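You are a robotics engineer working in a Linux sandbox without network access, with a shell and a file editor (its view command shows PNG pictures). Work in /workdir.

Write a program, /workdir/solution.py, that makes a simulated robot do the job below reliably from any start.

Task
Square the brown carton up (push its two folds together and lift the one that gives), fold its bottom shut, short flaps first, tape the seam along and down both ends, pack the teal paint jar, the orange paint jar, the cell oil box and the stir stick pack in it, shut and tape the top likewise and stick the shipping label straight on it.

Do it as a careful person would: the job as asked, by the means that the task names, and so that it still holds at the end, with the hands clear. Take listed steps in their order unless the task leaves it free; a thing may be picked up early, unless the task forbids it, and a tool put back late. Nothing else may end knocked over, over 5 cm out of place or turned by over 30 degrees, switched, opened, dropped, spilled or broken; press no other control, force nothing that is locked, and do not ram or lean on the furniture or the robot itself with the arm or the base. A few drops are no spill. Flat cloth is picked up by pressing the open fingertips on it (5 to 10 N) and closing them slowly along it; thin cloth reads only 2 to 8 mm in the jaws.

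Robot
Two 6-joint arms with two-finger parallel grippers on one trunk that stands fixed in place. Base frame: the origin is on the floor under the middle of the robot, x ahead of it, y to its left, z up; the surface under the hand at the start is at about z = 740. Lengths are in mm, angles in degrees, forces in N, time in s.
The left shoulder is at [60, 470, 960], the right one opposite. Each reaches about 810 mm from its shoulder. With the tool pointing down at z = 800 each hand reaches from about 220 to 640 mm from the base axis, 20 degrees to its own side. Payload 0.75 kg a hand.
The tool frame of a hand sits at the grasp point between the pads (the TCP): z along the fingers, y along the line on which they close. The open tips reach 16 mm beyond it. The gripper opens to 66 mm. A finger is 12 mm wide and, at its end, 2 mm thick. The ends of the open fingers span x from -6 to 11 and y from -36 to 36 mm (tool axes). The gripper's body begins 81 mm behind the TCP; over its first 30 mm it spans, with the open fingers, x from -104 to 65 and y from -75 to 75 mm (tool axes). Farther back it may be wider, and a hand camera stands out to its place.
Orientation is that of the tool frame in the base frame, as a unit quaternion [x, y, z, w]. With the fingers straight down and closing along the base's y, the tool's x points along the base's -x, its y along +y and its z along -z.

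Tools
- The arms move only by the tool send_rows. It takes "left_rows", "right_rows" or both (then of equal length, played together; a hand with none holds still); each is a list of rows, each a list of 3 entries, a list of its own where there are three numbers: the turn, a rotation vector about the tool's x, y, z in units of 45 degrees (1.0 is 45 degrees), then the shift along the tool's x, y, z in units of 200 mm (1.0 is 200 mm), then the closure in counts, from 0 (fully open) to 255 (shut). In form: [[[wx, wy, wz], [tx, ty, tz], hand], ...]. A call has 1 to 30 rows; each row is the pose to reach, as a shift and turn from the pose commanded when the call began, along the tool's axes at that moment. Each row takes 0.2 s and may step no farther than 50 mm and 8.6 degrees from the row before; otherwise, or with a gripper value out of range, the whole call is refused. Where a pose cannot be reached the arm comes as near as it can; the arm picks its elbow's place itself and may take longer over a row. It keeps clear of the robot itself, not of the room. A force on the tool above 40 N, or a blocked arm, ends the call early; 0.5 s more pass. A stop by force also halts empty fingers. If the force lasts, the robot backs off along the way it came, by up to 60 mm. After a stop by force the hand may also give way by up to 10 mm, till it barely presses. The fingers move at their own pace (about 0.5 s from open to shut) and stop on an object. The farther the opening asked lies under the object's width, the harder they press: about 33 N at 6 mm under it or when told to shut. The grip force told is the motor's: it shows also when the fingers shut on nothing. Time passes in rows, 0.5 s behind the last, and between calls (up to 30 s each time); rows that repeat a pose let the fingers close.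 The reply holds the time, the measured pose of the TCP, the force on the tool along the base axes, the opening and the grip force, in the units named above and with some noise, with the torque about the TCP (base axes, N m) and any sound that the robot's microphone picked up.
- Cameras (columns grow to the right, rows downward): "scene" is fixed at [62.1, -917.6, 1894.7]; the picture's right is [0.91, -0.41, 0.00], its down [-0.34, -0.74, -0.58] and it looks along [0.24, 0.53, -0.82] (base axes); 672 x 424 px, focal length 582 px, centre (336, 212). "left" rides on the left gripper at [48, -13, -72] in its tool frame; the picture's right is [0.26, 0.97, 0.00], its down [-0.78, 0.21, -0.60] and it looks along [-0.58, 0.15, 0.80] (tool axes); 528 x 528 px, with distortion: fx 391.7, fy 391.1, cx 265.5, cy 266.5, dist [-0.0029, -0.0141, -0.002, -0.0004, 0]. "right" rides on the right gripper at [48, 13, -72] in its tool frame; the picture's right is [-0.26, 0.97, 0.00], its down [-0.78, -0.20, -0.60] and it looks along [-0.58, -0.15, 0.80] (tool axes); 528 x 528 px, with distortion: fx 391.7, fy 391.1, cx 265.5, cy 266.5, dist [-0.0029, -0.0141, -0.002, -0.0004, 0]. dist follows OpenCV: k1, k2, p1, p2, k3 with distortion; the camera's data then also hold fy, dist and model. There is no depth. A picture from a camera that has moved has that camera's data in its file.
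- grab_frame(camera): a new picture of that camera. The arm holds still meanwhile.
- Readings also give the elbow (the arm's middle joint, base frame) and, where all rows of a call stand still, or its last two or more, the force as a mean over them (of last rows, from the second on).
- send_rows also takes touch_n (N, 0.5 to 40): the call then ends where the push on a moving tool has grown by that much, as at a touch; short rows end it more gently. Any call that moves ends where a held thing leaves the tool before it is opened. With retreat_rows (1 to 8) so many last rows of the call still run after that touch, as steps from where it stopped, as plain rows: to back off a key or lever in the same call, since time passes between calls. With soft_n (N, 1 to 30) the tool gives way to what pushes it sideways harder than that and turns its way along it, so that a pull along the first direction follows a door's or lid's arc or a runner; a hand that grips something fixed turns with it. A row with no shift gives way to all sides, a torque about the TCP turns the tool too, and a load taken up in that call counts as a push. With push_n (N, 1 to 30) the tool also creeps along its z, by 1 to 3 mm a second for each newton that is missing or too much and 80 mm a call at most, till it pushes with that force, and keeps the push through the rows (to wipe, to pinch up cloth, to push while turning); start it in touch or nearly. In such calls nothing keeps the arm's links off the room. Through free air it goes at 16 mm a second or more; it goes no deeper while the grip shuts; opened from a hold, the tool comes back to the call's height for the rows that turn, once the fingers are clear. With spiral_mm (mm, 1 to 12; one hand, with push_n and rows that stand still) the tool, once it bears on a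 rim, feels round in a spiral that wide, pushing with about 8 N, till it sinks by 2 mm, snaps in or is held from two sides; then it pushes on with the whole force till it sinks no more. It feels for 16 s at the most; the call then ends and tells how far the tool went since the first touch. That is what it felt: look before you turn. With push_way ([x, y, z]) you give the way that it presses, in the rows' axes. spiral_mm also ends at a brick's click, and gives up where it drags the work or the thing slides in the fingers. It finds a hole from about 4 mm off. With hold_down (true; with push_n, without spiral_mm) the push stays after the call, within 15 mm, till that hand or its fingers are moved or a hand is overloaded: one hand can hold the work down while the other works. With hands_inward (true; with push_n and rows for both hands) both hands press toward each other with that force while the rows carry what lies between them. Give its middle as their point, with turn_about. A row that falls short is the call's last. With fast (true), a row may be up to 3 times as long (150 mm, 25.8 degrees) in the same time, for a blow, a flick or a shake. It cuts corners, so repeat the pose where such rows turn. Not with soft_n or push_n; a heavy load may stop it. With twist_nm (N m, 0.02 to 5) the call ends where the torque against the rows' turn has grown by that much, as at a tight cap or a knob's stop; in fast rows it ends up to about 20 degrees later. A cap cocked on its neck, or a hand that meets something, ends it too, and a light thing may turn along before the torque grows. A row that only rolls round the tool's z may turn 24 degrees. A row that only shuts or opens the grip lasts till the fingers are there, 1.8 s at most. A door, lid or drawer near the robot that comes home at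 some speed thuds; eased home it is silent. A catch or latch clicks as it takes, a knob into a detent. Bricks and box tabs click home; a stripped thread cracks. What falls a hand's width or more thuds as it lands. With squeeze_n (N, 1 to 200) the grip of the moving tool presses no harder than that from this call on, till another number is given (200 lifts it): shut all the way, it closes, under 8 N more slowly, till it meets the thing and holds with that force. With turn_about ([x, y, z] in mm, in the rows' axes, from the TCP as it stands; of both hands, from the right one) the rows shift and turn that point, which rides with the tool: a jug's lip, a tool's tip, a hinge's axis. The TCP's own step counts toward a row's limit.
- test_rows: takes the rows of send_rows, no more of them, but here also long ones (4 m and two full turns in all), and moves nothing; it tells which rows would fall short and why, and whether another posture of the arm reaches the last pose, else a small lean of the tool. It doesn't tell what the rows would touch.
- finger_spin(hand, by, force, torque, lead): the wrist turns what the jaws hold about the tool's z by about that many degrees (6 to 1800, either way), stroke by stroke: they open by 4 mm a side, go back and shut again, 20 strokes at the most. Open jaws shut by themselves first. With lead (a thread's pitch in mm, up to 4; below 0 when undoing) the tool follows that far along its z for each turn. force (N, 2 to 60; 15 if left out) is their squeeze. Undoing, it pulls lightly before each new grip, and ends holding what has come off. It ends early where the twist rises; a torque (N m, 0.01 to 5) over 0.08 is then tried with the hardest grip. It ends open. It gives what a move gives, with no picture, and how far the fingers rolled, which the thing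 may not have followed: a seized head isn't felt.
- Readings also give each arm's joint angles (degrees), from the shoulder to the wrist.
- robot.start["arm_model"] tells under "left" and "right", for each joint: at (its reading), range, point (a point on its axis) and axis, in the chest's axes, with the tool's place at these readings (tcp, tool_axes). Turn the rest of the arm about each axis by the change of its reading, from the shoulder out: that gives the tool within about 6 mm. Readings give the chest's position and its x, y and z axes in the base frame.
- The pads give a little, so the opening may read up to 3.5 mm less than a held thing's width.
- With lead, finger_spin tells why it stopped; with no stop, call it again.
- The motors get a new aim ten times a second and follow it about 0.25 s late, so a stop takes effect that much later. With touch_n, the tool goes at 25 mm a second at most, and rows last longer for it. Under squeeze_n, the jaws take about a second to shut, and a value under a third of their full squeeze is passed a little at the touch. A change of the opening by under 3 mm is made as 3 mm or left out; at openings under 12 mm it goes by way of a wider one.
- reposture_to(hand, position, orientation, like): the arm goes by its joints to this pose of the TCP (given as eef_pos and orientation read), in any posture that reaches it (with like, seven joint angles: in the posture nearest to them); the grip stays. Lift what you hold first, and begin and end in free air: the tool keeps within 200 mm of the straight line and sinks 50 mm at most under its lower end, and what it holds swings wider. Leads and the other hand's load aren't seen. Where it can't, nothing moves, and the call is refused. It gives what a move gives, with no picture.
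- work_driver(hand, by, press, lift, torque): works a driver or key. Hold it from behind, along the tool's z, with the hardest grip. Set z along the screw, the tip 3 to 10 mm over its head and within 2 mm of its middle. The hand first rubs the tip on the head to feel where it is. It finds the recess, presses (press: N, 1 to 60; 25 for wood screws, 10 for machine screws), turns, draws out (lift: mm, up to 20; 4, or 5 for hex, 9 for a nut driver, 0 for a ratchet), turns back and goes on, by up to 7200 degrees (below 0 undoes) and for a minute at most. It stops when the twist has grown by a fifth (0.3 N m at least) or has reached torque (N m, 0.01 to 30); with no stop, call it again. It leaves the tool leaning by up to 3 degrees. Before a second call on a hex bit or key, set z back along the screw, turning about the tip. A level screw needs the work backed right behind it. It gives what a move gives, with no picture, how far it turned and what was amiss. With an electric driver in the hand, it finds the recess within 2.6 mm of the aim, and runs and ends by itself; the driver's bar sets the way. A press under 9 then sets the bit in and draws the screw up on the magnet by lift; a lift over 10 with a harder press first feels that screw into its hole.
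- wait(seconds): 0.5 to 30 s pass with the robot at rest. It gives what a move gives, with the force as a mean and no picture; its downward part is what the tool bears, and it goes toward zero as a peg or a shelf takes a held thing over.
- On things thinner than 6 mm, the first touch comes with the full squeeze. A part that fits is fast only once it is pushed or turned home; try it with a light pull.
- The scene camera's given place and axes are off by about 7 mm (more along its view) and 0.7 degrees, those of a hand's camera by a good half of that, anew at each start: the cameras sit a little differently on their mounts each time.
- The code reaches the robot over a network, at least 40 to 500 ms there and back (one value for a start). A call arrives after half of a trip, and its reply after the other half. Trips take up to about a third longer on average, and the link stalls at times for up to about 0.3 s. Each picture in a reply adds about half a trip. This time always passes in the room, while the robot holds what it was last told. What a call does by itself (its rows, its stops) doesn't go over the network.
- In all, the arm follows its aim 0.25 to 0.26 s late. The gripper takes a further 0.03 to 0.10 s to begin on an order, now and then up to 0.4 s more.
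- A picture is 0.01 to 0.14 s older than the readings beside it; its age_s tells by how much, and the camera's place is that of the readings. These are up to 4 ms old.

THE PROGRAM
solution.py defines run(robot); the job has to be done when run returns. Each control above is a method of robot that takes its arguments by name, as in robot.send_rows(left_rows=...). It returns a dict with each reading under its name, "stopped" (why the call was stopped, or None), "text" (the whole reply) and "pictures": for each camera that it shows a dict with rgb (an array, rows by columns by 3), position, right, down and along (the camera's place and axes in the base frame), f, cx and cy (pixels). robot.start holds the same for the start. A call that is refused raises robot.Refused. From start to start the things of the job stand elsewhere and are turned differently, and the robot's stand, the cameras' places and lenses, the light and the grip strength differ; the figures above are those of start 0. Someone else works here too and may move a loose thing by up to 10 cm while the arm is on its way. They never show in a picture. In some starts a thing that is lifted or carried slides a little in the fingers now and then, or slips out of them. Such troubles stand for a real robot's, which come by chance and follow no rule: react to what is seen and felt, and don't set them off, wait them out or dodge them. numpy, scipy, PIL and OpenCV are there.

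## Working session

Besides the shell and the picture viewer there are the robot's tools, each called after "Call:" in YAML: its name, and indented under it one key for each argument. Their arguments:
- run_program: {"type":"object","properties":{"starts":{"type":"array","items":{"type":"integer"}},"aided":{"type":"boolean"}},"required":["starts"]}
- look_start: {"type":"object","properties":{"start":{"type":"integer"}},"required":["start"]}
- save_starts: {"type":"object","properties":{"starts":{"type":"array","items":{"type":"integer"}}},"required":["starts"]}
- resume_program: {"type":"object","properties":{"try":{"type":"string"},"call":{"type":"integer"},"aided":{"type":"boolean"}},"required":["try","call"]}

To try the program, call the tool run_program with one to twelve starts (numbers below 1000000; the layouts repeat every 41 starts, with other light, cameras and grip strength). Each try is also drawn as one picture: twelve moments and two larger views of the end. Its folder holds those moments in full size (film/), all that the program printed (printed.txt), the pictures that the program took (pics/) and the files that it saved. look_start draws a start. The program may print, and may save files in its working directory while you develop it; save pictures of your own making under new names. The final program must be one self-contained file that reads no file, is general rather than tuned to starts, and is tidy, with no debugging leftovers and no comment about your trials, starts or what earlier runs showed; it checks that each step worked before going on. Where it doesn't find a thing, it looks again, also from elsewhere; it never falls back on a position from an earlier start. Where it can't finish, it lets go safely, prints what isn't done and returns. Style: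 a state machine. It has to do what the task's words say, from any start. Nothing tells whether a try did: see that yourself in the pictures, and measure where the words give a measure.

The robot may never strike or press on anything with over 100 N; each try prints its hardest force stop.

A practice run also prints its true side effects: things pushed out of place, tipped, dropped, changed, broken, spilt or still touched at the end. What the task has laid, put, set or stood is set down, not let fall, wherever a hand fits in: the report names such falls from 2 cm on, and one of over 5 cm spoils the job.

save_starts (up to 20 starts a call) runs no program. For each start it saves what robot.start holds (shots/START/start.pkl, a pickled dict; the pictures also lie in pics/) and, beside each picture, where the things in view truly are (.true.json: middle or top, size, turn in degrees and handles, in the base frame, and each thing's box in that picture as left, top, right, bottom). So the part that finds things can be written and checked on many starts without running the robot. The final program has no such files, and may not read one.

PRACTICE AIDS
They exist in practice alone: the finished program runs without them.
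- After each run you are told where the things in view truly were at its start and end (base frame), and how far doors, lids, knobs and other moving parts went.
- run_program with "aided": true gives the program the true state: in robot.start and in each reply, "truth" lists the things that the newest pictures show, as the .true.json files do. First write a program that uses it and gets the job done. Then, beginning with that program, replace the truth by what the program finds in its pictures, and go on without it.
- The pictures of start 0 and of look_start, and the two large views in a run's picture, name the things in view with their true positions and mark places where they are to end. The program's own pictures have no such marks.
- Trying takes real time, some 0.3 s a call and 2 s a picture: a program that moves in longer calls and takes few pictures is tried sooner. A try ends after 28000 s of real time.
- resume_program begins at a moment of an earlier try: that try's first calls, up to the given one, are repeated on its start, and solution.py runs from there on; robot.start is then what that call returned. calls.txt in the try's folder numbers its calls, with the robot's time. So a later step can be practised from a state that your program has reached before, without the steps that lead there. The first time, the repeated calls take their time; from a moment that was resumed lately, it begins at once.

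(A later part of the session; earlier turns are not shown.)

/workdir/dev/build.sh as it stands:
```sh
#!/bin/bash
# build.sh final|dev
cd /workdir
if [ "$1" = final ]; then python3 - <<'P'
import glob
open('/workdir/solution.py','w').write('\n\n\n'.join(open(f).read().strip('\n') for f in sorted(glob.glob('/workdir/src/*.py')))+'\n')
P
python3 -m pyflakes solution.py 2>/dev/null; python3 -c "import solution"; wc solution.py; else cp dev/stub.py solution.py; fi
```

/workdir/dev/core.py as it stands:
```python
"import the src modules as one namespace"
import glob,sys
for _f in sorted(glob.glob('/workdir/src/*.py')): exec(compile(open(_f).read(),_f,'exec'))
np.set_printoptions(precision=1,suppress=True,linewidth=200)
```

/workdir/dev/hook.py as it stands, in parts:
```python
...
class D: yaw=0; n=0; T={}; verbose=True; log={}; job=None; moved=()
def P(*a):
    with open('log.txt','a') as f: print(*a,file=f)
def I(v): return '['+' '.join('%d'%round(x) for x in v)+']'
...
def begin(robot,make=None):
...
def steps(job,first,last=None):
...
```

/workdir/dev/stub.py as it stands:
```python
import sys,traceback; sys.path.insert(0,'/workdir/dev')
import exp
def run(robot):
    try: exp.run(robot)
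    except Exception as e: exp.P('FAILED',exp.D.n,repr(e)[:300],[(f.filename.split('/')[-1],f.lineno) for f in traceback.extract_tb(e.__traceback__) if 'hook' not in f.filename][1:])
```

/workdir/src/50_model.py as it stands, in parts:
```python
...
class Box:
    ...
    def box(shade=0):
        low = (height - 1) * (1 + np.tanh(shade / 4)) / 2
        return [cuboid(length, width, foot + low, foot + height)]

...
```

```bash
cd /workdir; cat dev/hook.py | head -120; cd dev; time python dry2.py > /tmp/d2.txt 2>&1; grep -c . /tmp/d2.txt; grep FAIL /tmp/d2.txt; grep -o 'stow[0-9]*:[a-z]*=[-0-9]*\|bring[0-9]*:[a-z]*=[-0-9]*' /tmp/d2.txt | sort | uniq -c
```

```text
"dev only: logging, truth, resume"
import sys,glob,json,pickle,os; sys.path.insert(0,'/workdir/dev')
from core import *
import core
class D: yaw=0; n=0; T={}; verbose=True; log={}; job=None; moved=()
def P(*a):
    with open('log.txt','a') as f: print(*a,file=f)
def I(v): return '['+' '.join('%d'%round(x) for x in v)+']'
def key(r): return (r.get('t'),tuple(r['left_eef_pos']),tuple(r['right_eef_pos']))
def truth(r):
    for t in r.get('truth') or []:
        if not t.get('fixed'):
            t['fixed']=1
            for k in('centre','top'):
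                if k in t: t[k]=list(rot_z(D.yaw)@t[k])
            if 'yaw' in t: t['yaw']+=D.yaw
        t['n']=D.n; D.T[t['name'].replace('brown carton ','')]=t
def angles(full=False):
    T={n:t for n,t in D.T.items() if t['n']==D.n}
    g=lambda n:('%d'%T[n]['now'] if n in T else '-')
    w=[T[n]['now'] if n!='back wall' else 180-T[n]['now'] for n in ('left wall','right wall','back wall') if n in T]
    o='W'+('%d'%w[0] if w else '-')
    for e in ('bottom','top')[:1+(full or getattr(D,'top',False))]:
        s=','.join(g(f'{a} {e} flap') for a in ('left','right','front','back'))
        if s.strip('0,-'): o+=' '+e[0].upper()+':'+s
    if 'inside' in T and (full or getattr(D,'inside',False)): o+=' in'+I(T['inside']['top']+[T['inside']['yaw']])
    return o
class Proxy:
    def __init__(s,robot): s._r=robot; s.start=robot.start; s.Refused=robot.Refused
    def __getattr__(s,name):
        f=getattr(s._r,name)
        def call(**kw):
            r=f(**kw)
            if name=='test_rows': return r
            D.n+=1; truth(r)
            if name=='grab_frame':
                c=kw['camera']; pic=r['pictures'][c]; D.last=f'L{D.n:03d}_{c}'
            if r.get('heard'): P('    heard',D.n,r['heard'])
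            if 'out of reach' in r.get('text',''): P('    SHORT',D.n,[l[:200] for l in r['text'].split('\n') if 'out of reach' in l])
            if r.get('stopped'): P('    STOPPED',D.n,r['stopped'][:100])
            return r
        return call
Rig.__getstate__=lambda s:{k:v for k,v in s.__dict__.items() if k not in('robot','reply')}
def save(rig):
    D.log[key(rig.reply)]=pickle.dumps((D.job,D.n,D.T,{k:v for k,v in rig.reply.items() if k!='pictures'}))
    with open('states.bin','ab') as f: pickle.dump((D.n,key(rig.reply),D.log[key(rig.reply)]),f)
def load(f):
    out=[]
    with open(f,'rb') as fh:
        while True:
            try: out.append(pickle.load(fh))
            except Exception: return out
def wrapm(name,after):
    f=getattr(Rig,name)
    def g(s,*a,**k):
        try: r=f(s,*a,**k); return r
        finally: after(s,a,locals().get('r'))
    setattr(Rig,name,g)
def dry(): return getattr(D,"dry",False)
def after_play(s,a,r):
    save(s); D.played=D.n
    if D.verbose: P(f'#{D.n}',' '.join(f"{m.name[0]} {I(m.tips)} e{I(m.tips-m.target.at((0,0,16)))} F{I(m.force)} g{m.gap:.0f}" for m in a[0]),angles())
def after_look(s,a,v):
    if v is None: return
    cv2.imwrite(D.last+'.png',v.rgb[:,:,::-1]); d=dict(v.__dict__); d.pop('rgb'); d['arm']=v.arm and v.arm.name; d['truth']=[t for t in D.T.values() if t['n']==D.n]; d['arms']=[(m.q,m.gap) for m in s.arms]; d['state']=getattr(D.job,'state',None)
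    pickle.dump(d,open(D.last+'.pkl','wb'))
wrapm('play',after_play); wrapm('wait',lambda s,a,r:save(s)); wrapm('look',after_look)
class Holder: pass
def begin(robot,make=None):
    "the job object: new, or restored from the moment that is resumed"
    px=Proxy(robot); r=robot.start
    if r['t']>0:
        best=(1e9,None,None); k0=key(r)
        for f in sorted(glob.glob('/workdir/runs/*/states.bin'),reverse=True)[:80]:
            for n,k,v in load(f):
                d=abs(k[0]-k0[0])*2+np.abs(vec(*k[1],*k[2])-vec(*k0[1],*k0[2])).sum()
                if d<best[0]-1e-6 or (f==best[1] and abs(d-best[0])<1e-6): best=(d,f,v)
            if best[0]<1e-6: break
        D.job,D.n,D.T,_=pickle.loads(best[2])
        px.start=dict(r,pictures=pickle.load(open('/workdir/shots/0/start.pkl','rb'))['pictures'])
        if not isinstance(D.job,Job):
            old=D.job.rig; D.job=Job(px); D.job.rig=old; D.job.left,D.job.right=old.arms
        for k,v in Job(px).__dict__.items(): D.job.__dict__.setdefault(k,v)
        for a in D.job.rig.arms:
            for k,v in Arm(a.name).__dict__.items(): a.__dict__.setdefault(k,v)
        D.job.rig.robot=px; D.job.rig.take(r); P('resumed from',best[1],D.n,'dist %.1f'%best[0])
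    elif make: D.job=make(px)
    else: D.job=Job(px)
    truth(r); return D.job
def view(f):
    "a saved look"
    f=f[:-4] if f[-4]=='.' else f; v=View.__new__(View); v.__dict__.update(pickle.load(open(f+'.pkl','rb'))); v.rgb=np.ascontiguousarray(cv2.imread(f+'.png')[:,:,::-1]); v.file=f
    if hasattr(v,'dist'): v.rgb=cv2.undistort(v.rgb,v.lens,v.dist)
    v.arm=v.arm and Arm(v.arm)
    if hasattr(v,'mount'):
        v.told=v.mount
        if v.arm: v.model=Arm(v.arm.name); v.model.mount=v.mount
    return v
core.P=P
def _print(*a):
    import traceback; e=sys.exc_info()[2]
    P('! TROUBLE',D.n,*a,[f.filename.split('/')[-1][:2]+':%d'%f.lineno for f in traceback.extract_tb(e) if 'src' in f.filename][1:5] if e else '')
core.print=_print
def tlook(job):
    v=D.verbose; job.rig.look(); return D.T
def wall_angle():
    c=[(t['n'],t['now'] if n!='back wall' else 180-t['now']) for n,t in D.T.items() if n in('left wall','right wall','back wall')]
    return max(c)[1]
def parts(): P('    ',{k.replace(' wall',''):I(v['centre']) for k,v in D.T.items() if 'wall' in k and v['n']>=D.n-1})
def flaps(e='bottom'): return [D.T[f'{a} {e} flap']['now'] for a in ('left','right','front','back')]
def gunlog():
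    j=D.job; t=D.T.get('red tape gun'); R=j.right
    if not t or t['n']!=D.n or not R.held: return ''
    hd=rot_z(D.yaw)@vec(*t['handles'][0]); d=unit(vec(*t['centre'])-hd); G0=R.pose.R@GRIP.R.T
    gz=unit(G0[:,2]-d*(d@G0[:,2])); G=np.c_[d,np.cross(gz,d),gz]@rot_z(-10.2); r=hd+G@ROLLER; b=j.box; A=np.c_[b.along,b.across,UP]
    return ' roller'+I((r-b.centre)@A)+' e%.0f'%np.degrees(np.arctan2(-G[2,0],-G[:,0]@b.along))+' turn%s'%rotvec(G0.T@G)[1:].round(1)+' bite'+I((R.pose.p-hd)@G)+' F'+I(R.force@A)+' g%.1f'%R.gap
def after_play2(s,a,r):
    if getattr(D,'gun',0): P(f'#{D.n}',gunlog(),' '.join(f"{m.name[0]} e{I((m.tips-m.target.at((0,0,16)))@np.c_[D.job.box.along,D.job.box.across,UP])}" for m in a[0]),angles())
wrapm('play',after_play2)
def why(arm,poses):
41
real	2m30.990s
user	4m54.396s
sys	0m0.394s
```

```bash
cd /workdir; sed -n '120,200p' dev/hook.py | grep -n "def steps" -A28
```

```text
41:def steps(job,first,last=None):
42-    s=first; tr=Counter()
43-    while s:
44-        job.state=s; save(job.rig); P(f'== {s} @{getattr(D,"played",D.n)}'); nxt=step(job,s,tr)
45-        if s=='survey' and D.T and nxt not in(s,None):
46-            sh=[FLAT,BOARD,LABEL]+[good_shape(g,8) for g in GOODS]; job.dshift=np.mean([job.seen[x.name][:2]-true_values(x,[0]*3)[:2] for x in sh],0); P('  shift',I(job.dshift),'spot',I(job.spot))
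47-        if s.startswith('pack') and D.T and not dry(): goodslog()
48-        if s==last or tr[s]>=getattr(D,'tries',9): break
49-        s=nxt
50-    if not s: let_go(job)
51-    job.rig.wait(); P('END',D.n)
52-def looks(run,n,k=3,back=5):
53-    import re
54-    return [view(f) for f in [f for f in sorted(glob.glob(f'/workdir/runs/{run}*/L*.png')) if n-back<=int(re.search(r'L(\d+)',f)[1])<=n][-k:]]
55-def overlay(V,shape,val,out='/workdir/dev/a.png',scale=1):
56-    ims=[]
57-    for v in V:
58-        im=v.rgb[:,:,::-1].copy(); parts=placed(shape,val); w,_=outline(v,parts)
59-        for p in v.pixels(w@np.vstack(parts)): cv2.circle(im,tuple(np.rint(p*8).astype(int)),6,(0,255,0),-1,shift=3)
60-        ims.append(cv2.resize(im,None,fx=scale*528/im.shape[0],fy=scale*528/im.shape[0],interpolation=cv2.INTER_AREA))
61-    cv2.imwrite(out,np.hstack(ims))
62-
63-ra0=core.roll_along
64-sg0=core.sight_gun
65-def sg1(job):
66-    D.q=[]; g=None
67-    try: g=sg0(job); return g
68-    finally:
69-        b=job.box; A=np.c_[b.along,b.across,UP]
```

```bash
cd /workdir; cat > dev/exp.py <<'E'
from hook import *
import hook
FIRST=None; LAST='fold top short flaps'
pb0=core.place_box
def pb(job,place,mm,deg):
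    if job.state in('turn over','tape bottom','pack cell oil','fold top short flaps'): job.overreached=True
    r=pb0(job,place,mm,deg); P('  placed',job.overreached,I(job.box.centre-place.centre),'%.1f'%(job.box.seam-place.seam)); return r
core.place_box=pb
sb0=core.slide_box
def sb(job,place,t): P('  slide_box',I(job.box.centre-place.centre),'%.1f'%(job.box.seam-place.seam),t); sb0(job,place,t)
core.slide_box=sb
def run(robot):
    j=begin(robot); D.top=True; D.tries=5
    steps(j,FIRST or getattr(j,'state','calibrate'),LAST)
E
dev/build.sh dev
```

```text
(no output)
```

Call:
run_program:
  starts: [358,354,389,397]
  aided: true

```text
start 358: the program ran to its end; ended at 2259 s after 1234 calls; force stops 0; side effects: order board was pushed out of place; picture: runs/157_start358/film.png
truly, at the start (base frame, mm): teal paint jar middle [508.0, 110.0, 769.0], turned -93.0 degrees; brown carton inside top [509.0, -190.0, 818.0], turned -103.0 degrees; orange paint jar middle [502.0, 10.0, 769.0], turned -93.0 degrees; cell oil box middle [409.0, 131.0, 766.0], turned -93.0 degrees; stir stick pack middle [403.0, 28.0, 761.0], turned -93.0 degrees; shipping label middle [614.0, 79.0, 815.0], turned -79.0 degrees; brown carton back bottom flap middle [433.0, -326.0, 751.0], turned to 0.0 degrees (shut 90.0, open 0.0); brown carton right bottom flap middle [430.0, -356.0, 744.0], turned to -0.0 degrees (shut 90.0, open 0.0); brown carton back wall middle [519.0, -346.0, 751.0], turned to 178.0 degrees (shut 90.0, open 0.0); brown carton right wall middle [512.0, -375.0, 744.0], turned to 2.0 degrees (shut 90.0, open 0.0); brown carton front bottom flap middle [466.0, -180.0, 742.0], turned to 0.0 degrees (shut 90.0, open 0.0); brown carton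 back top flap middle [606.0, -365.0, 751.0], turned to 0.0 degrees (shut 90.0, open 0.0); brown carton left bottom flap middle [476.0, -151.0, 748.0], turned to 0.0 degrees (shut 90.0, open 0.0); brown carton right top flap middle [595.0, -394.0, 744.0], turned to -0.0 degrees (shut 90.0, open 0.0); brown carton left wall middle [559.0, -170.0, 748.0], turned to 2.0 degrees (shut 90.0, open 0.0); order board middle [450.0, 63.0, 744.0], turned -93.0 degrees
truly, at the end (base frame, mm): brown carton middle [465.0, -61.0, 792.0], turned -41.0 degrees; teal paint jar middle [456.0, -96.0, 767.0], turned 5.0 degrees; orange paint jar middle [409.0, -150.0, 766.0], turned 126.0 degrees; cell oil box middle [399.0, -146.0, 805.0], turned 143.0 degrees; stir stick pack middle [396.0, -78.0, 760.0], turned 49.0 degrees; shipping label middle [614.0, 79.0, 815.0], turned -79.0 degrees; brown carton back top flap middle [368.0, -181.0, 881.0], turned to 0.1 degrees (shut 90.0, open 0.0); brown carton left top flap middle [365.0, -76.0, 839.0], turned to 89.9 degrees (shut 90.0, open 0.0); brown carton right top flap middle [468.0, -167.0, 837.0], turned to 93.3 degrees (shut 90.0, open 0.0); brown carton back wall middle [368.0, -181.0, 792.0], turned to 91.8 degrees (shut 90.0, open 0.0); brown carton front top flap middle [465.0, -61.0, 881.0], turned to -0.0 degrees (shut 90.0, open 0.0); brown carton left wall middle [335.0, -52.0, 792.0], turned to 88.2 degrees (shut 90.0, open 0.0); brown carton right wall middle [498.0, -191.0, 792.0], turned to 88.2 degrees (shut 90.0, open 0.0); brown carton back bottom flap middle [393.0, -152.0, 742.0], turned to 90.0 degrees (shut 90.0, open 0.0); brown carton left bottom flap middle [365.0, -76.0, 745.0], turned to 89.7 degrees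 (shut 90.0, open 0.0); brown carton right bottom flap middle [468.0, -167.0, 745.0], turned to 89.7 degrees (shut 90.0, open 0.0)
truly, parts that move: brown carton back bottom flap turns from 90 (shut) to 0 (open) degrees: 0 at the start, -18.4 to 90.5 on the way, 90 at the end; brown carton right bottom flap turns from 90 (shut) to 0 (open) degrees: -0 at the start, -0 to 168.3 on the way, 89.7 at the end; brown carton back wall turns from 90 (shut) to 0 (open) degrees: 178 at the start, 45 to 178 on the way, 91.8 at the end; brown carton right wall turns from 90 (shut) to 0 (open) degrees: 2 at the start, 2 to 135 on the way, 88.2 at the end; brown carton front bottom flap turns from 90 (shut) to 0 (open) degrees: 0 at the start, -2.2 to 90.6 on the way, 90 at the end; brown carton back top flap turns from 90 (shut) to 0 (open) degrees: 0 at the start, -1.4 to 8.1 on the way, 0.1 at the end; brown carton left bottom flap turns from 90 (shut) to 0 (open) degrees: 0 at the start, 0 to 162.3 on the way, 89.7 at the end; brown carton right top flap turns from 90 (shut) to 0 (open) degrees: -0 at the start, -0 to 166.5 on the way, 93.3 at the end

start 354: the program ran to its end; ended at 1418 s after 775 calls; force stops 0; side effects: order board was pushed out of place; picture: runs/157_start354/film.png
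truly, at the start (base frame, mm): teal paint jar middle [430.0, 126.0, 769.0], turned -98.0 degrees; brown carton inside top [319.0, -248.0, 818.0], turned -96.0 degrees; orange paint jar middle [416.0, 27.0, 769.0], turned -98.0 degrees; cell oil box middle [333.0, 155.0, 766.0], turned -98.0 degrees; stir stick pack middle [319.0, 53.0, 761.0], turned -98.0 degrees; shipping label middle [542.0, 1.0, 815.0], turned -89.0 degrees; brown carton front top flap middle [452.0, -261.0, 742.0], turned to 0.0 degrees (shut 90.0, open 0.0); brown carton left top flap middle [451.0, -231.0, 748.0], turned to 0.0 degrees (shut 90.0, open 0.0); brown carton back top flap middle [437.0, -410.0, 751.0], turned to 0.0 degrees (shut 90.0, open 0.0); brown carton left wall middle [366.0, -222.0, 748.0], turned to 2.0 degrees (shut 90.0, open 0.0); brown carton back wall middle [348.0, -401.0, 751.0], turned to 178.0 degrees (shut 90.0, open 0.0); order board middle [369.0, 84.0, 744.0], turned -98.0 degrees; brown carton left bottom flap middle [282.0, -214.0, 748.0], turned to 0.0 degrees (shut 90.0, open 0.0); brown carton front bottom flap middle [275.0, -243.0, 742.0], turned to 0.0 degrees (shut 90.0, open 0.0); brown carton back bottom flap middle [260.0, -392.0, 751.0], turned to 0.0 degrees (shut 90.0, open 0.0); label feeder middle [568.0, 2.0, 777.0], turned -89.0 degrees
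truly, at the end (base frame, mm): brown carton middle [406.0, -58.0, 792.0], turned -40.0 degrees; teal paint jar middle [398.0, -95.0, 767.0], turned -54.0 degrees; brown carton inside top [357.0, -117.0, 748.0], turned -40.0 degrees; orange paint jar middle [349.0, -146.0, 766.0], turned 129.0 degrees; cell oil box middle [342.0, -146.0, 805.0], turned 139.0 degrees; shipping label middle [542.0, 1.0, 815.0], turned -89.0 degrees; brown carton back top flap middle [310.0, -178.0, 881.0], turned to 0.0 degrees (shut 90.0, open 0.0); brown carton left top flap middle [306.0, -73.0, 840.0], turned to 89.1 degrees (shut 90.0, open 0.0); brown carton right top flap middle [411.0, -163.0, 836.0], turned to 94.9 degrees (shut 90.0, open 0.0); brown carton back wall middle [310.0, -178.0, 792.0], turned to 91.5 degrees (shut 90.0, open 0.0); brown carton front top flap middle [407.0, -58.0, 881.0], turned to -0.7 degrees (shut 90.0, open 0.0); brown carton left wall middle [276.0, -49.0, 792.0], turned to 88.5 degrees (shut 90.0, open 0.0); brown carton right wall middle [440.0, -187.0, 792.0], turned to 88.5 degrees (shut 90.0, open 0.0); brown carton back bottom flap middle [335.0, -149.0, 742.0], turned to 90.0 degrees (shut 90.0, open 0.0); brown carton right bottom flap middle [410.0, -163.0, 745.0], turned to 89.7 degrees (shut 90.0, open 0.0); brown carton front bottom flap middle [382.0, -87.0, 742.0], turned to 90.0 degrees (shut 90.0, open 0.0)
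truly, parts that move: brown carton front top flap turns from 90 (shut) to 0 (open) degrees: 0 at the start, -2.8 to 2.8 on the way, -0.7 at the end; brown carton left top flap turns from 90 (shut) to 0 (open) degrees: 0 at the start, 0 to 159.2 on the way, 89.1 at the end; brown carton back top flap turns from 90 (shut) to 0 (open) degrees: 0 at the start, -1.6 to 5.6 on the way, 0 at the end; brown carton left wall turns from 90 (shut) to 0 (open) degrees: 2 at the start, 2 to 135 on the way, 88.5 at the end; brown carton back wall turns from 90 (shut) to 0 (open) degrees: 178 at the start, 45 to 178 on the way, 91.5 at the end; brown carton left bottom flap turns from 90 (shut) to 0 (open) degrees: 0 at the start, 0 to 158.1 on the way, 89.7 at the end; brown carton front bottom flap turns from 90 (shut) to 0 (open) degrees: 0 at the start, -3.9 to 90.5 on the way, 90 at the end; brown carton back bottom flap turns from 90 (shut) to 0 (open) degrees: 0 at the start, -19.6 to 90.5 on the way, 90 at the end

start 389: the program ran to its end; ended at 1322 s after 773 calls; force stops 0; side effects: order board was pushed out of place; picture: runs/157_start389/film.png
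truly, at the start (base frame, mm): brown carton middle [410.0, -280.0, 742.0], turned -92.0 degrees; teal paint jar middle [440.0, 47.0, 769.0], turned -70.0 degrees; brown carton inside top [366.0, -278.0, 818.0], turned -92.0 degrees; orange paint jar middle [474.0, -47.0, 769.0], turned -70.0 degrees; cell oil box middle [341.0, 27.0, 766.0], turned -70.0 degrees; stir stick pack middle [375.0, -70.0, 761.0], turned -70.0 degrees; shipping label middle [614.0, -68.0, 815.0], turned -59.0 degrees; brown carton back bottom flap middle [316.0, -427.0, 751.0], turned to 0.0 degrees (shut 90.0, open 0.0); brown carton back wall middle [405.0, -430.0, 751.0], turned to 178.0 degrees (shut 90.0, open 0.0); order board middle [405.0, -19.0, 744.0], turned -70.0 degrees; brown carton front bottom flap middle [322.0, -277.0, 742.0], turned to 0.0 degrees (shut 90.0, open 0.0); brown carton left bottom flap middle [327.0, -247.0, 748.0], turned to 0.0 degrees (shut 90.0, open 0.0); brown carton left wall middle [412.0, -250.0, 748.0], turned to 2.0 degrees (shut 90.0, open 0.0); brown carton back top flap middle [494.0, -433.0, 751.0], turned to 0.0 degrees (shut 90.0, open 0.0); brown carton front top flap middle [499.0, -283.0, 742.0], turned to 0.0 degrees (shut 90.0, open 0.0); brown carton left top flap middle [496.0, -253.0, 748.0], turned to 0.0 degrees (shut 90.0, open 0.0)
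truly, at the end (base frame, mm): brown carton middle [450.0, -60.0, 792.0], turned -40.0 degrees; teal paint jar middle [443.0, -97.0, 767.0], turned -31.0 degrees; brown carton inside top [400.0, -118.0, 748.0], turned -40.0 degrees; orange paint jar middle [391.0, -144.0, 766.0], turned 156.0 degrees; cell oil box middle [385.0, -146.0, 805.0], turned 145.0 degrees; stir stick pack middle [380.0, -79.0, 760.0], turned 48.0 degrees; shipping label middle [614.0, -68.0, 815.0], turned -59.0 degrees; brown carton back top flap middle [354.0, -180.0, 881.0], turned to -0.2 degrees (shut 90.0, open 0.0); brown carton left top flap middle [350.0, -75.0, 840.0], turned to 88.3 degrees (shut 90.0, open 0.0); brown carton right top flap middle [454.0, -165.0, 838.0], turned to 92.3 degrees (shut 90.0, open 0.0); brown carton back wall middle [354.0, -180.0, 792.0], turned to 91.7 degrees (shut 90.0, open 0.0); brown carton front top flap middle [450.0, -59.0, 881.0], turned to -0.7 degrees (shut 90.0, open 0.0); brown carton left wall middle [320.0, -51.0, 792.0], turned to 88.3 degrees (shut 90.0, open 0.0); brown carton right wall middle [483.0, -189.0, 792.0], turned to 88.3 degrees (shut 90.0, open 0.0); brown carton back bottom flap middle [378.0, -151.0, 742.0], turned to 90.0 degrees (shut 90.0, open 0.0); brown carton right bottom flap middle [454.0, -165.0, 745.0], turned to 89.7 degrees (shut 90.0, open 0.0)
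truly, parts that move: brown carton back bottom flap turns from 90 (shut) to 0 (open) degrees: 0 at the start, -18 to 90.5 on the way, 90 at the end; brown carton back wall turns from 90 (shut) to 0 (open) degrees: 178 at the start, 45 to 178 on the way, 91.7 at the end; brown carton front bottom flap turns from 90 (shut) to 0 (open) degrees: 0 at the start, -2.1 to 90.6 on the way, 90 at the end; brown carton left bottom flap turns from 90 (shut) to 0 (open) degrees: 0 at the start, 0 to 158.9 on the way, 89.7 at the end; brown carton left wall turns from 90 (shut) to 0 (open) degrees: 2 at the start, 2 to 135 on the way, 88.3 at the end; brown carton back top flap turns from 90 (shut) to 0 (open) degrees: 0 at the start, -1.2 to 9.8 on the way, -0.2 at the end; brown carton front top flap turns from 90 (shut) to 0 (open) degrees: 0 at the start, -5.6 to 3.1 on the way, -0.7 at the end; brown carton left top flap turns from 90 (shut) to 0 (open) degrees: 0 at the start, 0 to 158 on the way, 88.3 at the end

start 397: the program ran to its end; ended at 1419 s after 767 calls; force stops 0; side effects: order board was pushed out of place; picture: runs/157_start397/film.png
truly, at the start (base frame, mm): brown carton middle [461.0, -124.0, 742.0], turned -88.0 degrees; teal paint jar middle [490.0, 182.0, 769.0], turned -103.0 degrees; brown carton inside top [417.0, -126.0, 818.0], turned -88.0 degrees; orange paint jar middle [468.0, 85.0, 769.0], turned -103.0 degrees; cell oil box middle [395.0, 219.0, 766.0], turned -103.0 degrees; stir stick pack middle [373.0, 118.0, 761.0], turned -103.0 degrees; shipping label middle [621.0, 131.0, 815.0], turned -83.0 degrees; brown carton left bottom flap middle [375.0, -98.0, 748.0], turned to 0.0 degrees (shut 90.0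, open 0.0); brown carton front bottom flap middle [372.0, -128.0, 742.0], turned to 0.0 degrees (shut 90.0, open 0.0); brown carton left wall middle [460.0, -94.0, 748.0], turned to 2.0 degrees (shut 90.0, open 0.0); brown carton back bottom flap middle [379.0, -278.0, 751.0], turned to 0.0 degrees (shut 90.0, open 0.0); brown carton back wall middle [467.0, -274.0, 751.0], turned to 178.0 degrees (shut 90.0, open 0.0); brown carton right bottom flap middle [384.0, -308.0, 744.0], turned to -0.0 degrees (shut 90.0, open 0.0); brown carton right wall middle [469.0, -305.0, 744.0], turned to 2.0 degrees (shut 90.0, open 0.0); brown carton left top flap middle [545.0, -91.0, 748.0], turned to 0.0 degrees (shut 90.0, open 0.0); brown carton front top flap middle [550.0, -121.0, 742.0], turned to 0.0 degrees (shut 90.0, open 0.0)
truly, at the end (base frame, mm): brown carton middle [452.0, -67.0, 792.0], turned -41.0 degrees; teal paint jar middle [444.0, -101.0, 767.0], turned -59.0 degrees; brown carton inside top [401.0, -125.0, 748.0], turned -41.0 degrees; orange paint jar middle [393.0, -155.0, 766.0], turned 122.0 degrees; cell oil box middle [386.0, -149.0, 805.0], turned 142.0 degrees; stir stick pack middle [385.0, -82.0, 760.0], turned 50.0 degrees; shipping label middle [621.0, 131.0, 815.0], turned -83.0 degrees; brown carton back top flap middle [356.0, -187.0, 881.0], turned to 0.2 degrees (shut 90.0, open 0.0); brown carton left top flap middle [353.0, -81.0, 839.0], turned to 90.3 degrees (shut 90.0, open 0.0); brown carton right top flap middle [454.0, -174.0, 837.0], turned to 93.5 degrees (shut 90.0, open 0.0); brown carton back wall middle [356.0, -187.0, 792.0], turned to 92.6 degrees (shut 90.0, open 0.0); brown carton front top flap middle [452.0,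 -67.0, 881.0], turned to -0.2 degrees (shut 90.0, open 0.0); brown carton left wall middle [323.0, -57.0, 792.0], turned to 87.4 degrees (shut 90.0, open 0.0); brown carton right wall middle [484.0, -198.0, 792.0], turned to 87.4 degrees (shut 90.0, open 0.0); brown carton back bottom flap middle [381.0, -159.0, 742.0], turned to 90.0 degrees (shut 90.0, open 0.0); brown carton left bottom flap middle [353.0, -81.0, 745.0], turned to 89.7 degrees (shut 90.0, open 0.0)
truly, parts that move: brown carton left bottom flap turns from 90 (shut) to 0 (open) degrees: 0 at the start, 0 to 158.6 on the way, 89.7 at the end; brown carton front bottom flap turns from 90 (shut) to 0 (open) degrees: 0 at the start, -2.6 to 90.6 on the way, 90 at the end; brown carton left wall turns from 90 (shut) to 0 (open) degrees: 2 at the start, 2 to 135 on the way, 87.4 at the end; brown carton back bottom flap turns from 90 (shut) to 0 (open) degrees: 0 at the start, -18.9 to 90.6 on the way, 90 at the end; brown carton back wall turns from 90 (shut) to 0 (open) degrees: 178 at the start, 45 to 178 on the way, 92.6 at the end; brown carton right bottom flap turns from 90 (shut) to 0 (open) degrees: -0 at the start, -0 to 167.7 on the way, 89.7 at the end; brown carton right wall turns from 90 (shut) to 0 (open) degrees: 2 at the start, 2 to 135 on the way, 87.4 at the end; brown carton left top flap turns from 90 (shut) to 0 (open) degrees: 0 at the start, 0 to 160.3 on the way, 90.3 at the end
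```

```bash
cd /workdir; for d in runs/157_*; do echo $d; grep -E 'TROUBLE|FAILED|SHORT|thud|STOPPED|placed True|slide_box' $d/log.txt | cut -c1-170; grep -i 'goods' $d/log.txt | tail -1; done; grep -n "def goodslog" -A6 dev/hook.py
```

```text
runs/157_start354
    SHORT 154 ["left hand out of reach, approached as far as the arm can: row 7 (row 7: the arm would meet the robot's body; short by 3.0 mm and 0.0 degrees)"]
! TROUBLE 156 bring carton: a pose was out of reach ['68:204', '68:176', '68:44', '68:35']
  slide_box [-8 0 0] 0.2 False
  placed True [-1 -4 0] 0.5
  placed True [1 5 0] 1.1
  placed True [-2 -2 0] -0.8
  placed True [-2 -2 0] -0.8
runs/157_start358
! TROUBLE 202 stand up: the opened carton seems to have moved ['70:157', '65:117']
  slide_box [-3 1 0] 3.1 True
  slide_box [-2 -7 0] 0.2 False
  placed True [-2 -7 0] -0.2
! TROUBLE 424 tape bottom: the gun is caught ['74:176', '74:139', '74:96', '00:25']
  slide_box [-6 -4 0] 0.7 False
  placed True [-3 -1 0] -0.2
! TROUBLE 496 tape bottom: the gun is caught ['74:176', '74:139', '74:96', '00:25']
  slide_box [-62 37 0] 8.9 True
  placed True [2 1 0] -0.0
! TROUBLE 567 tape bottom: the gun is caught ['74:176', '74:139', '74:96', '00:25']
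  slide_box [-53 41 0] 0.6 False
  slide_box [6 -7 0] -1.6 False
  placed True [-7 5 0] -0.3
  slide_box [-6 16 0] 0.9 False
  slide_box [5 -11 0] -1.7 False
  placed True [-6 5 0] -0.5
! TROUBLE 784 pack teal jar: the teal paint jar seems to have moved ['76:225', '76:188', '76:113', '65:117']
! TROUBLE 882 pack orange jar: the orange paint jar is not to be seen ['76:225', '76:188', '76:109', '65:105']
! TROUBLE 925 pack orange jar: the orange paint jar is not to be seen ['76:225', '76:188', '76:109', '65:105']
! TROUBLE 968 pack orange jar: the orange paint jar is not to be seen ['76:225', '76:188', '76:109', '65:105']
  placed True [2 -1 0] -1.6
  placed True [1 -1 0] -1.5
  placed True [0 1 0] 0.3
runs/157_start389
  slide_box [-14 7 0] 2.1 True
  slide_box [-4 -7 0] 0.9 False
  placed True [-2 -5 0] -0.7
  placed True [-2 4 0] 1.2
  placed True [0 -1 0] -0.4
  placed True [0 0 0] -0.5
runs/157_start397
  slide_box [-15 9 0] -0.0 False
  slide_box [8 -11 0] -4.6 True
  placed True [3 -2 0] 2.9
  slide_box [1 11 0] 3.9 True
  placed True [2 2 0] 2.6
  placed True [1 2 0] 1.0
  placed True [1 2 0] 1.0
125:def goodslog():
126-    b=D.job.box; P('   ',[(g.name[:4],I((vec(*t['centre'])-b.centre)@np.c_[b.along,b.across]),t['foot_top_z'][0],t['tilt'],round(t['yaw'])) for g in GOODS for t in [D.T[g.name]] if t['n']>D.n-3 and t['centre'][1]<30],angles())
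127-
128-def true_values(shape,v):
129-    n=shape.name; T=D.T
130-    try:
131-        if n in('flat carton','opened carton'):
```

```bash
cd /workdir; d=runs/157_start358; awk '/^#40[5-9] |^#41[0-9] |^#42[0-4] /' $d/log.txt | cut -c1-170; echo; awk '/^#48[5-9] |^#49[0-6] /' $d/log.txt | cut -c1-170; echo;  awk '/^#55[6-9] |^#56[0-7] /' $d/log.txt | cut -c1-170; grep -v '^#' $d/log.txt | sed -n '/== tape bottom/,/== turn over/p' | cut -c1-220 | head -70; for d in runs/157_*; do grep "'teal'" $d/log.txt | tail -1; done
```

```text
#405 l [366 -88 961] e[0 0 0] F[1 -2 3] g66 W87 B:92,93,52,52 T:0,0,-1,1
#406 l [365 -88 953] e[0 -1 5] F[2 -1 6] g66 W87 B:92,93,58,59 T:0,0,0,1
#407 l [366 -89 942] e[0 -2 5] F[1 -2 8] g66 W87 B:92,93,70,71 T:0,0,0,1
#408 l [366 -89 934] e[0 -2 6] F[-1 -1 8] g66 W87 B:92,93,80,80 T:0,0,0,1
#409 l [365 -90 928] e[0 -3 6] F[1 -4 12] g66 W87 B:92,93,87,87 T:0,0,0,1
#410 l [365 -89 926] e[-1 -1 3] F[2 -4 27] g66 W87 B:92,93,90,90 T:0,0,0,1
#411 r [563 -232 1029] e[0 -1 -4] F[14 4 -2] g22 W87 B:92,93,90,90 T:0,0,0,1
#412 r [562 -229 1036] e[0 1 3] F[10 2 -4] g22 W87 B:92,93,90,90 T:0,0,0,1
#413 r [550 -222 1030] e[0 -2 -1] F[16 4 -2] g22 W87 B:92,93,90,90 T:0,0,0,1
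#414 r [545 -216 1035] e[-4 2 0] F[-8 -7 -7] g23 W87 B:92,93,90,90 T:0,0,0,1
#415 r [545 -214 1053] e[-3 4 0] F[4 -3 -10] g23 W87 B:92,93,90,90 T:0,0,0,1
#416 r [546 -214 1070] e[-3 4 -1] F[5 -3 -9] g23 W87 B:92,93,90,90 T:0,0,0,1
#417 r [545 -214 1087] e[-3 4 0] F[-1 -5 -10] g23 W87 B:92,93,90,90 T:0,0,0,1
#418 r [549 -220 1090] e[1 -2 0] F[15 4 0] g22 W87 B:92,93,90,90 T:0,0,0,1
#419 r [537 -209 1107] e[1 -1 -2] F[10 4 -3] g22 W87 B:92,93,90,90 T:0,0,0,1
#420 r [513 -188 1121] e[1 0 1] F[12 6 1] g22 W87 B:92,93,90,90 T:0,0,0,1
#421 r [491 -173 1121] e[3 -5 2] F[12 6 2] g22 W87 B:92,93,90,90 T:0,0,0,1
#422 r [490 -177 1103] e[6 -13 -9] F[10 2 0] g22 W87 B:92,93,90,90 T:0,0,0,1
#423 r [473 -161 1096] e[10 -15 -14] F[13 4 0] g22 W87 B:92,93,90,90
#424 r [452 -146 1095] e[18 -23 -13] F[17 2 0] g23 W87 B:92,93,90,90

#485 r [550 -215 1032] e[1 -1 0] F[15 2 -2] g22 W87 B:92,93,90,90
#486 r [544 -209 1037] e[-3 3 1] F[-6 -7 -8] g23 W87 B:92,93,90,90
#487 r [545 -209 1055] e[-3 3 0] F[6 -3 -10] g23 W87 B:92,93,90,90
#488 r [545 -209 1073] e[-2 3 0] F[4 -3 -10] g23 W87 B:92,93,90,90
#489 r [546 -209 1088] e[-2 4 -1] F[-9 -8 -10] g23 W87 B:92,93,90,90
#490 r [548 -212 1090] e[0 0 -1] F[15 4 0] g22 W87 B:92,93,90,90
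#491 r [535 -201 1109] e[0 1 -1] F[14 6 2] g22 W87 B:92,93,90,90
#492 r [512 -181 1122] e[0 0 0] F[12 6 1] g22 W87 B:92,93,90,90
#493 r [490 -165 1123] e[3 -4 2] F[12 6 2] g22 W87 B:92,93,90,90
#494 r [489 -170 1105] e[6 -13 -8] F[9 2 1] g22 W87 B:92,93,90,90
#495 r [472 -154 1097] e[11 -15 -14] F[14 4 0] g22 W87 B:92,93,90,90
#496 r [452 -140 1095] e[19 -24 -14] F[16 2 0] g23 W87 B:92,93,90,90 T:0,0,1,-

#556 r [554 -214 1028] e[1 -2 -1] F[16 4 -2] g22 W87 B:92,93,90,90
#557 r [549 -208 1034] e[-3 3 1] F[-8 -6 -7] g23 W87 B:92,93,90,90
#558 r [550 -207 1049] e[-2 3 -2] F[5 -2 -10] g23 W87 B:92,93,90,90
#559 r [550 -206 1068] e[-2 4 -2] F[6 -3 -9] g23 W87 B:92,93,90,90
#560 r [549 -206 1084] e[-3 4 -1] F[-3 -5 -10] g23 W87 B:92,93,90,90
#561 r [553 -211 1088] e[1 0 0] F[15 4 0] g22 W87 B:92,93,90,90
#562 r [539 -201 1104] e[0 -1 -2] F[8 3 -4] g22 W87 B:92,93,90,90
#563 r [517 -180 1119] e[1 0 1] F[13 7 1] g22 W87 B:92,93,90,90
#564 r [496 -165 1120] e[4 -5 3] F[12 7 1] g22 W87 B:92,93,90,90
#565 r [494 -170 1100] e[6 -13 -10] F[12 3 1] g22 W87 B:92,93,90,90
#566 r [477 -154 1094] e[10 -15 -14] F[14 3 0] g22 W87 B:92,93,90,90
#567 r [458 -139 1093] e[19 -24 -13] F[16 2 -1] g23 W87 B:92,93,90,90 T:0,0,1,-
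== tape bottom @348
  loc #355 carton q68,56 [412 -119 143 -1 50 55] d[-2 2 0] W89 B:92,93,48,53 T:0,-,1,-
  slide_box [-3 1 0] 3.1 True
  loc #369 carton q75,63 [413 -127 140 -1 54 54] d[-3 1 -1] W87 B:92,93,52,53
  slide_box [-2 -7 0] 0.2 False
  loc #382 carton q69,60 [413 -127 140 0 51 53] d[-2 -1 0] W87 B:92,93,52,52 T:0,-,-1,-
  placed True [-2 -7 0] -0.2
  loc #385 tape g q93 [454 -551 341] d[-3 -2 1] 
  con #387 tape g q87 [455 -549 340] d[-3 0 0] 
   sight 401 q62,63,64 tilt 2.3 [4 0 -1] roller [-162 -11 52] true  roller[-164 -7 49] e90 turn[-1.9  0.2] bite[
  con #403 carton q76 [413 -126 140 -1 54 52] d[-2 0 0] 
    heard 416 rip
    heard 423 rip
! TROUBLE 424 tape bottom: the gun is caught ['74:176', '74:139', '74:96', '00:25']
    heard 426 rip
    heard 427 snap
== tape bottom @437
  loc #442 carton q47,60 [409 -124 141 1 87 91] d[-3 2 1] W87 B:92,93,89,90 T:0,-,1,-
  slide_box [-6 -4 0] 0.7 False
  loc #455 carton q58,70 [412 -121 140 1 88 91] d[-2 1 0] W87 B:92,93,90,90
  placed True [-3 -1 0] -0.2
  loc #458 tape g q93 [458 -553 340] d[-3 -1 0] 
  con #460 tape g q83 [458 -552 340] d[-3 0 0] 
   sight 473 q61,61,61 tilt 1.7 [3 0 -2] roller [-162 -9 50] true  roller[-164 -5 49] e90 turn[-1.5  0.2] bite[
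  con #475 carton q69 [413 -121 139 0 88 91] d[-1 1 -1] 
    heard 488 rip
    heard 494 rip
    heard 495 rip
! TROUBLE 496 tape bottom: the gun is caught ['74:176', '74:139', '74:96', '00:25']
    heard 498 rip
    heard 499 snap
== tape bottom @509
  loc #514 carton q18,0,35,19,15,50,44 [353 -83 149 -1 40 46] d[-3 1 -2] W87 B:92,93,90,90
  slide_box [-62 37 0] 8.9 True
  loc #527 carton q61,74 [417 -119 140 0 89 91] d[-2 1 -1] W87 B:92,93,90,90
  placed True [2 1 0] -0.0
  loc #530 tape g q94 [464 -557 340] d[-3 -3 0] 
  con #532 tape g q91 [464 -555 339] d[-3 0 -1] 
   sight 544 q55,50,59 tilt 2.3 [6 0 -1] roller [-162 -10 53] true  roller[-164 -5 50] e90 turn[-1.4  0.3] bite[
  con #546 carton q62 [418 -119 140 -1 88 91] d[-1 1 -1] 
    heard 559 rip
    heard 560 rip
    heard 566 rip
! TROUBLE 567 tape bottom: the gun is caught ['74:176', '74:139', '74:96', '00:25']
    heard 570 snap
== tape bottom @580
  loc #585 carton q0,28,24,27,7,62,54 [362 -79 141 -1 40 59] d[-3 1 1] W88 B:92,93,90,90
  slide_box [-53 41 0] 0.6 False
  loc #598 carton q52,68 [421 -127 138 -1 88 89] d[-2 1 -1] W88 B:92,93,90,90
  slide_box [6 -7 0] -1.6 False
  loc #611 carton q58,73 [408 -115 140 0 88 88] d[-2 1 0] W88 B:92,93,90,90
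  placed True [-7 5 0] -0.3
  loc #614 tape g q93 [466 -559 340] d[-3 -3 0] 
  con #616 tape g q84 [466 -557 340] d[-3 -1 0] 
   sight 628 q63,58,61 tilt 1.8 [6 0 -1] roller [-161 -8 53] true  roller[-165 -6 50] e90 turn[-1.9  0.8] bite[
  con #630 carton q68 [408 -114 139 -1 88 90] d[-2 2 -1] 
    heard 643 rip
    heard 644 rip
    heard 649 rip
    heard 650 rip
    heard 651 rip
   gun 651  roller[-57 -1 10] e66 turn[-2.2  1.9] bite[41 2 -6] F[-2 3 6] g21.7 W88 B:92,93,90,90
    heard 657 rip
    heard 658 rip, rip
    heard 659 rip
    heard 660 rip
    heard 661 rip
    heard 667 rip
    heard 668 rip
    heard 669 rip
    [('teal', '[-12 52]', 743.0, 6, -99), ('oran', '[-7 -18]', 743.0, 5, 83), ('cell', '[-2 -22]', 786.0, 5, 94), ('stir', '[48 29]', 747.0, 0, 4)] W88 B:-,90,90,90 T:0,0,0,1
    [('teal', '[-12 43]', 742.0, 6, -41), ('oran', '[-11 -29]', 743.0, 5, 80), ('cell', '[0 -33]', 785.0, 5, 96), ('stir', '[47 18]', 747.0, 0, 2)] W88 B:-,90,90,90
    [('teal', '[-14 47]', 743.0, 6, -76), ('oran', '[-6 -25]', 743.0, 4, 106), ('cell', '[-3 -28]', 786.0, 4, 95), ('stir', '[46 19]', 747.0, 0, 3)] W88 B:-,90,90,90 T:0,0,0,1
    [('teal', '[-19 41]', 742.0, 6, -102), ('oran', '[-14 -31]', 743.0, 5, 78), ('cell', '[-9 -37]', 786.0, 5, 95), ('stir', '[40 19]', 747.0, 0, 7)] W87 B:-,90,90,90
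```

```bash
cd /workdir; d=runs/157_start358; awk '/^#64[5-9] |^#65[0-9] |^#66[0-2] /' $d/log.txt | cut -c1-100; for d in runs/157_start3{54,89,97} runs/149_* runs/142_*; do echo $d $(grep -o 'spot .*' $d/log.txt); grep '^#\|   gun ' $d/log.txt | grep -B3 '   gun ' | grep -v '^--' | head -4 | sed 's/ W.*//; s/^#[0-9]* r \[[^]]*\]//; s/ g2.*//' | tr '\n' '|'; echo; done
```

```text
#645 r [543 -208 1088] e[0 -1 0] F[15 5 0] g22 W88 B:92,93,90,90
#646 r [530 -196 1108] e[1 -1 2] F[14 6 0] g22 W88 B:92,93,90,90
#647 r [507 -177 1120] e[0 0 1] F[13 7 2] g22 W88 B:92,93,90,90
#648 r [486 -160 1119] e[4 -4 2] F[12 8 1] g22 W88 B:92,93,90,90
#649 r [479 -157 1114] e[1 -5 5] F[8 5 9] g22 W88 B:92,93,90,90
#650 r [457 -136 1113] e[0 -2 4] F[7 5 7] g22 W88 B:92,93,90,90
#651 r [429 -114 1111] e[0 -4 5] F[4 1 6] g22 W88 B:92,93,90,90
#652 l [359 -74 951] e[-2 0 -2] F[1 -1 -6] g66 W88 B:92,93,90,90
#653 l [430 -65 952] e[-1 -1 3] F[-14 13 -3] g0 W88 B:92,93,90,90
#654 l [431 -64 951] e[0 0 3] F[-6 5 0] g0 W88 B:92,93,90,90
#655 l [431 -64 920] e[0 0 2] F[8 -7 8] g0 W88 B:92,93,90,90
#656 l [431 -64 919] e[0 0 2] F[5 -4 17] g0 W88 B:92,93,90,90
#657 r [410 -93 1109] e[4 -1 3] F[-2 -8 3] g22 W88 B:92,93,90,90
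#658 r [380 -68 1109] e[3 -1 4] F[-2 -8 4] g22 W88 B:92,93,90,90
#659 r [347 -40 1106] e[0 0 3] F[-1 -8 3] g22 W88 B:92,93,90,90
#660 r [317 -15 1104] e[1 0 4] F[0 -8 2] g22 W88 B:92,93,90,90
#661 r [291 8 1100] e[0 1 3] F[0 -9 2] g22 W88 B:92,93,90,90
#662 r [280 14 1102] e[-5 2 2] F[-1 -11 -10] g22 W88 B:92,93,90,90
runs/157_start354 spot [350 -120 740]
 e[-2 -2 5] F[3 2 5]| e[1 -4 4] F[5 4 8]| e[1 -1 -1] F[0 -1 7]|   gun 408  roller[-79 7 10] e61 turn[-2.1  5.8] bite[37 -4 1] F[-1 -1 7]|
runs/157_start389 spot [399 -120 740]
 e[-1 -2 5] F[6 5 7]| e[2 -5 4] F[7 6 9]| e[3 -3 3] F[1 -2 9]|   gun 401  roller[-64 3 10] e66 turn[-4.4  1.3] bite[36 -1 -7] F[-2 -1 9]|
runs/157_start397 spot [402 -120 740]
 e[-2 -1 4] F[7 4 9]| e[1 -4 3] F[6 5 9]| e[1 -4 4] F[7 5 6]|   gun 369  roller[-59 -9 10] e67 turn[-4.3  0.8] bite[39 -4 -14] F[-2 8 6]|
runs/149_start239 spot [351 -120 740]
 e[-2 -2 6] F[6 5 9]| e[3 -4 5] F[6 5 7]| e[4 -2 3] F[2 0 10]|   gun 462  roller[-73 -3 10] e64 turn[-5.5  3. ] bite[38 -4 -13] F[-2 2 10]|
runs/149_start240 spot [351 -120 740]
 e[-1 -3 5] F[5 5 10]| e[2 -4 5] F[5 4 7]| e[4 -3 2] F[2 -3 8]|   gun 378  roller[-70 3 11] e63 turn[-3.3  2.8] bite[41 0 -3] F[-3 -1 8]|
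runs/149_start241 spot [354 -120 740]
 e[-2 -2 4] F[5 4 9]| e[2 -5 3] F[5 4 9]| e[4 -3 1] F[-1 -6 5]|   gun 327  roller[-69 -4 10] e64 turn[-3.1  2.6] bite[38 0 -12] F[-3 -5 5]|
runs/149_start242 spot [360 -120 740]
 e[-1 -2 4] F[6 5 9]| e[2 -4 4] F[7 5 7]| e[3 -3 1] F[2 0 10]|   gun 328  roller[-66 -5 10] e63 turn[-2.4  3.7] bite[42 4 -10] F[-1 1 10]|
runs/149_start243 spot [408 -120 740]
 e[-2 -3 3] F[7 6 8]| e[1 -4 2] F[7 5 8]| e[0 -3 3] F[4 4 7]|   gun 380  roller[-52 -2 10] e66 turn[-1.9  1.7] bite[43 5 -6] F[-1 5 7]|
runs/149_start244 spot [360 -120 740]
 e[-1 -3 5] F[6 5 10]| e[1 -4 4] F[5 4 8]| e[4 -3 0] F[0 -4 7]|   gun 329  roller[-74 -12 10] e62 turn[-3.7  4.3] bite[40 2 -19] F[-2 -3 7]|
runs/149_start245 spot [351 -120 740]
 e[0 -1 4] F[5 5 9]| e[2 -5 4] F[4 3 8]| e[3 -2 3] F[2 0 9]|   gun 341  roller[-67 2 10] e65 turn[-3.   1.9] bite[35 -2 -4] F[-2 1 9]|
runs/149_start251 spot [360 -120 740]
 e[-1 -2 4] F[5 4 9]| e[0 -3 4] F[6 4 6]| e[4 -3 1] F[1 -3 8]|   gun 365  roller[-63 -4 10] e64 turn[-2.4  2.4] bite[43 4 -12] F[-2 -2 8]|
runs/149_start263 spot [354 -120 740]
 e[-1 -2 5] F[6 5 9]| e[2 -4 3] F[5 3 10]| e[3 -1 0] F[-1 -6 3]|   gun 394  roller[-68 0 10] e63 turn[-2.1  4.2] bite[33 2 -8] F[-3 -6 3]|
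runs/149_start270 spot [354 -140 740]
 e[-1 -2 4] F[3 3 8]| e[1 -5 3] F[6 5 8]| e[4 -3 3] F[2 -2 9]|   gun 393  roller[-66 0 10] e65 turn[-3.9  1.5] bite[40 -2 -7] F[-2 0 9]|
runs/149_start273 spot [354 -120 740]
 e[-1 -2 5] F[5 5 8]| e[0 -4 4] F[3 4 9]| e[5 -3 2] F[0 -4 8]|   gun 375  roller[-72 1 10] e63 turn[-0.9  3.4] bite[40 1 -5] F[-2 -3 8]|
runs/149_start320 spot [350 -120 740]
 e[-1 -3 4] F[5 4 9]| e[1 -4 2] F[4 4 6]| e[3 -3 1] F[0 -5 7]|   gun 386  roller[-67 7 10] e64 turn[-4.9  2.6] bite[37 -1 -7] F[-3 -4 7]|
runs/142_start162 spot [360 -120 740]
 e[-1 -2 5] F[6 6 8]| e[1 -4 4] F[6 4 8]| e[5 -3 2] F[3 0 11]|   gun 331  roller[-67 -10 10] e64 turn[-3.5  2.5] bite[36 3 -16] F[-2 2 11]|
runs/142_start163 spot [351 -120 740]
 e[-1 -3 5] F[6 6 10]| e[1 -4 4] F[6 4 8]| e[5 -3 3] F[0 -4 7]|   gun 350  roller[-70 1 10] e64 turn[-3.1  2.1] bite[38 -2 -4] F[-3 -3 7]|
runs/142_start164 spot [357 -120 740]
 e[-1 -2 12] F[5 5 13]| e[2 -4 10] F[5 3 11]| e[5 -3 4] F[1 -2 8]|   gun 358  roller[-83 0 10] e60 turn[-3.6  6.3] bite[36 3 -8] F[-3 -1 8]|
runs/142_start165 spot [351 -120 740]
 e[-1 -2 5] F[6 4 9]| e[1 -4 4] F[6 5 9]| e[3 -3 -1] F[0 -3 5]|   gun 336  roller[-75 1 10] e61 turn[-1.9  5.7] bite[40 3 -2] F[-1 -2 5]|
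runs/142_start166 spot [350 -120 740]
 e[-1 -3 3] F[5 6 9]| e[4 -3 1] F[3 0 10]| e[2 -1 1] F[-1 -5 3]|   gun 360  roller[-66 4 11] e64 turn[-2.6  3.3] bite[39 -1 -2] F[-3 -5 3]|
runs/142_start167 spot [408 -120 740]
 e[-1 -2 6] F[6 4 7]| e[0 -3 5] F[5 4 6]| e[1 -2 5] F[3 3 7]|   gun 373  roller[-58 -8 10] e66 turn[-3.   1.4] bite[40 1 -15] F[-1 4 7]|
runs/142_start168 spot [405 -120 740]
 e[-2 -2 5] F[6 4 7]| e[1 -4 4] F[6 5 8]| e[2 -3 5] F[6 4 7]|   gun 364  roller[-58 1 10] e66 turn[-3.6  1.6] bite[38 1 -8] F[-2 7 7]|
runs/142_start169 spot [357 -120 740]
 e[-2 -2 5] F[5 5 11]| e[2 -5 5] F[5 3 7]| e[4 -4 2] F[2 -2 8]|   gun 369  roller[-67 -3 10] e63 turn[-2.9  3.5] bite[43 5 -9] F[-2 0 8]|
runs/142_start170 spot [351 -120 740]
 e[-2 -3 5] F[5 4 8]| e[2 -3 2] F[-1 -3 8]| e[3 -2 2] F[-2 -6 3]|   gun 359  roller[-70 2 10] e64 turn[-2.1  3.1] bite[36 -3 -4] F[-2 -6 3]|
runs/142_start171 spot [357 -120 740]
 e[-1 -3 4] F[5 4 10]| e[0 -5 4] F[4 2 6]| e[3 -3 2] F[2 -2 9]|   gun 318  roller[-66 -1 11] e63 turn[-2.7  2.9] bite[42 3 -7] F[-3 0 9]|
runs/142_start172 spot [351 -120 740]
 e[-1 -3 5] F[4 3 8]| e[0 -4 4] F[3 2 6]| e[4 -2 0] F[2 -2 7]|   gun 326  roller[-78 2 10] e62 turn[-1.5  4.5] bite[36 -4 -5] F[-2 0 7]|
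runs/142_start173 spot [354 -120 740]
 e[-2 -2 4] F[5 5 9]| e[3 -4 2] F[3 0 10]| e[4 -1 3] F[-1 -5 4]|   gun 368  roller[-60 2 10] e66 turn[-3.1  2. ] bite[40 1 -6] F[-3 -5 4]|
```

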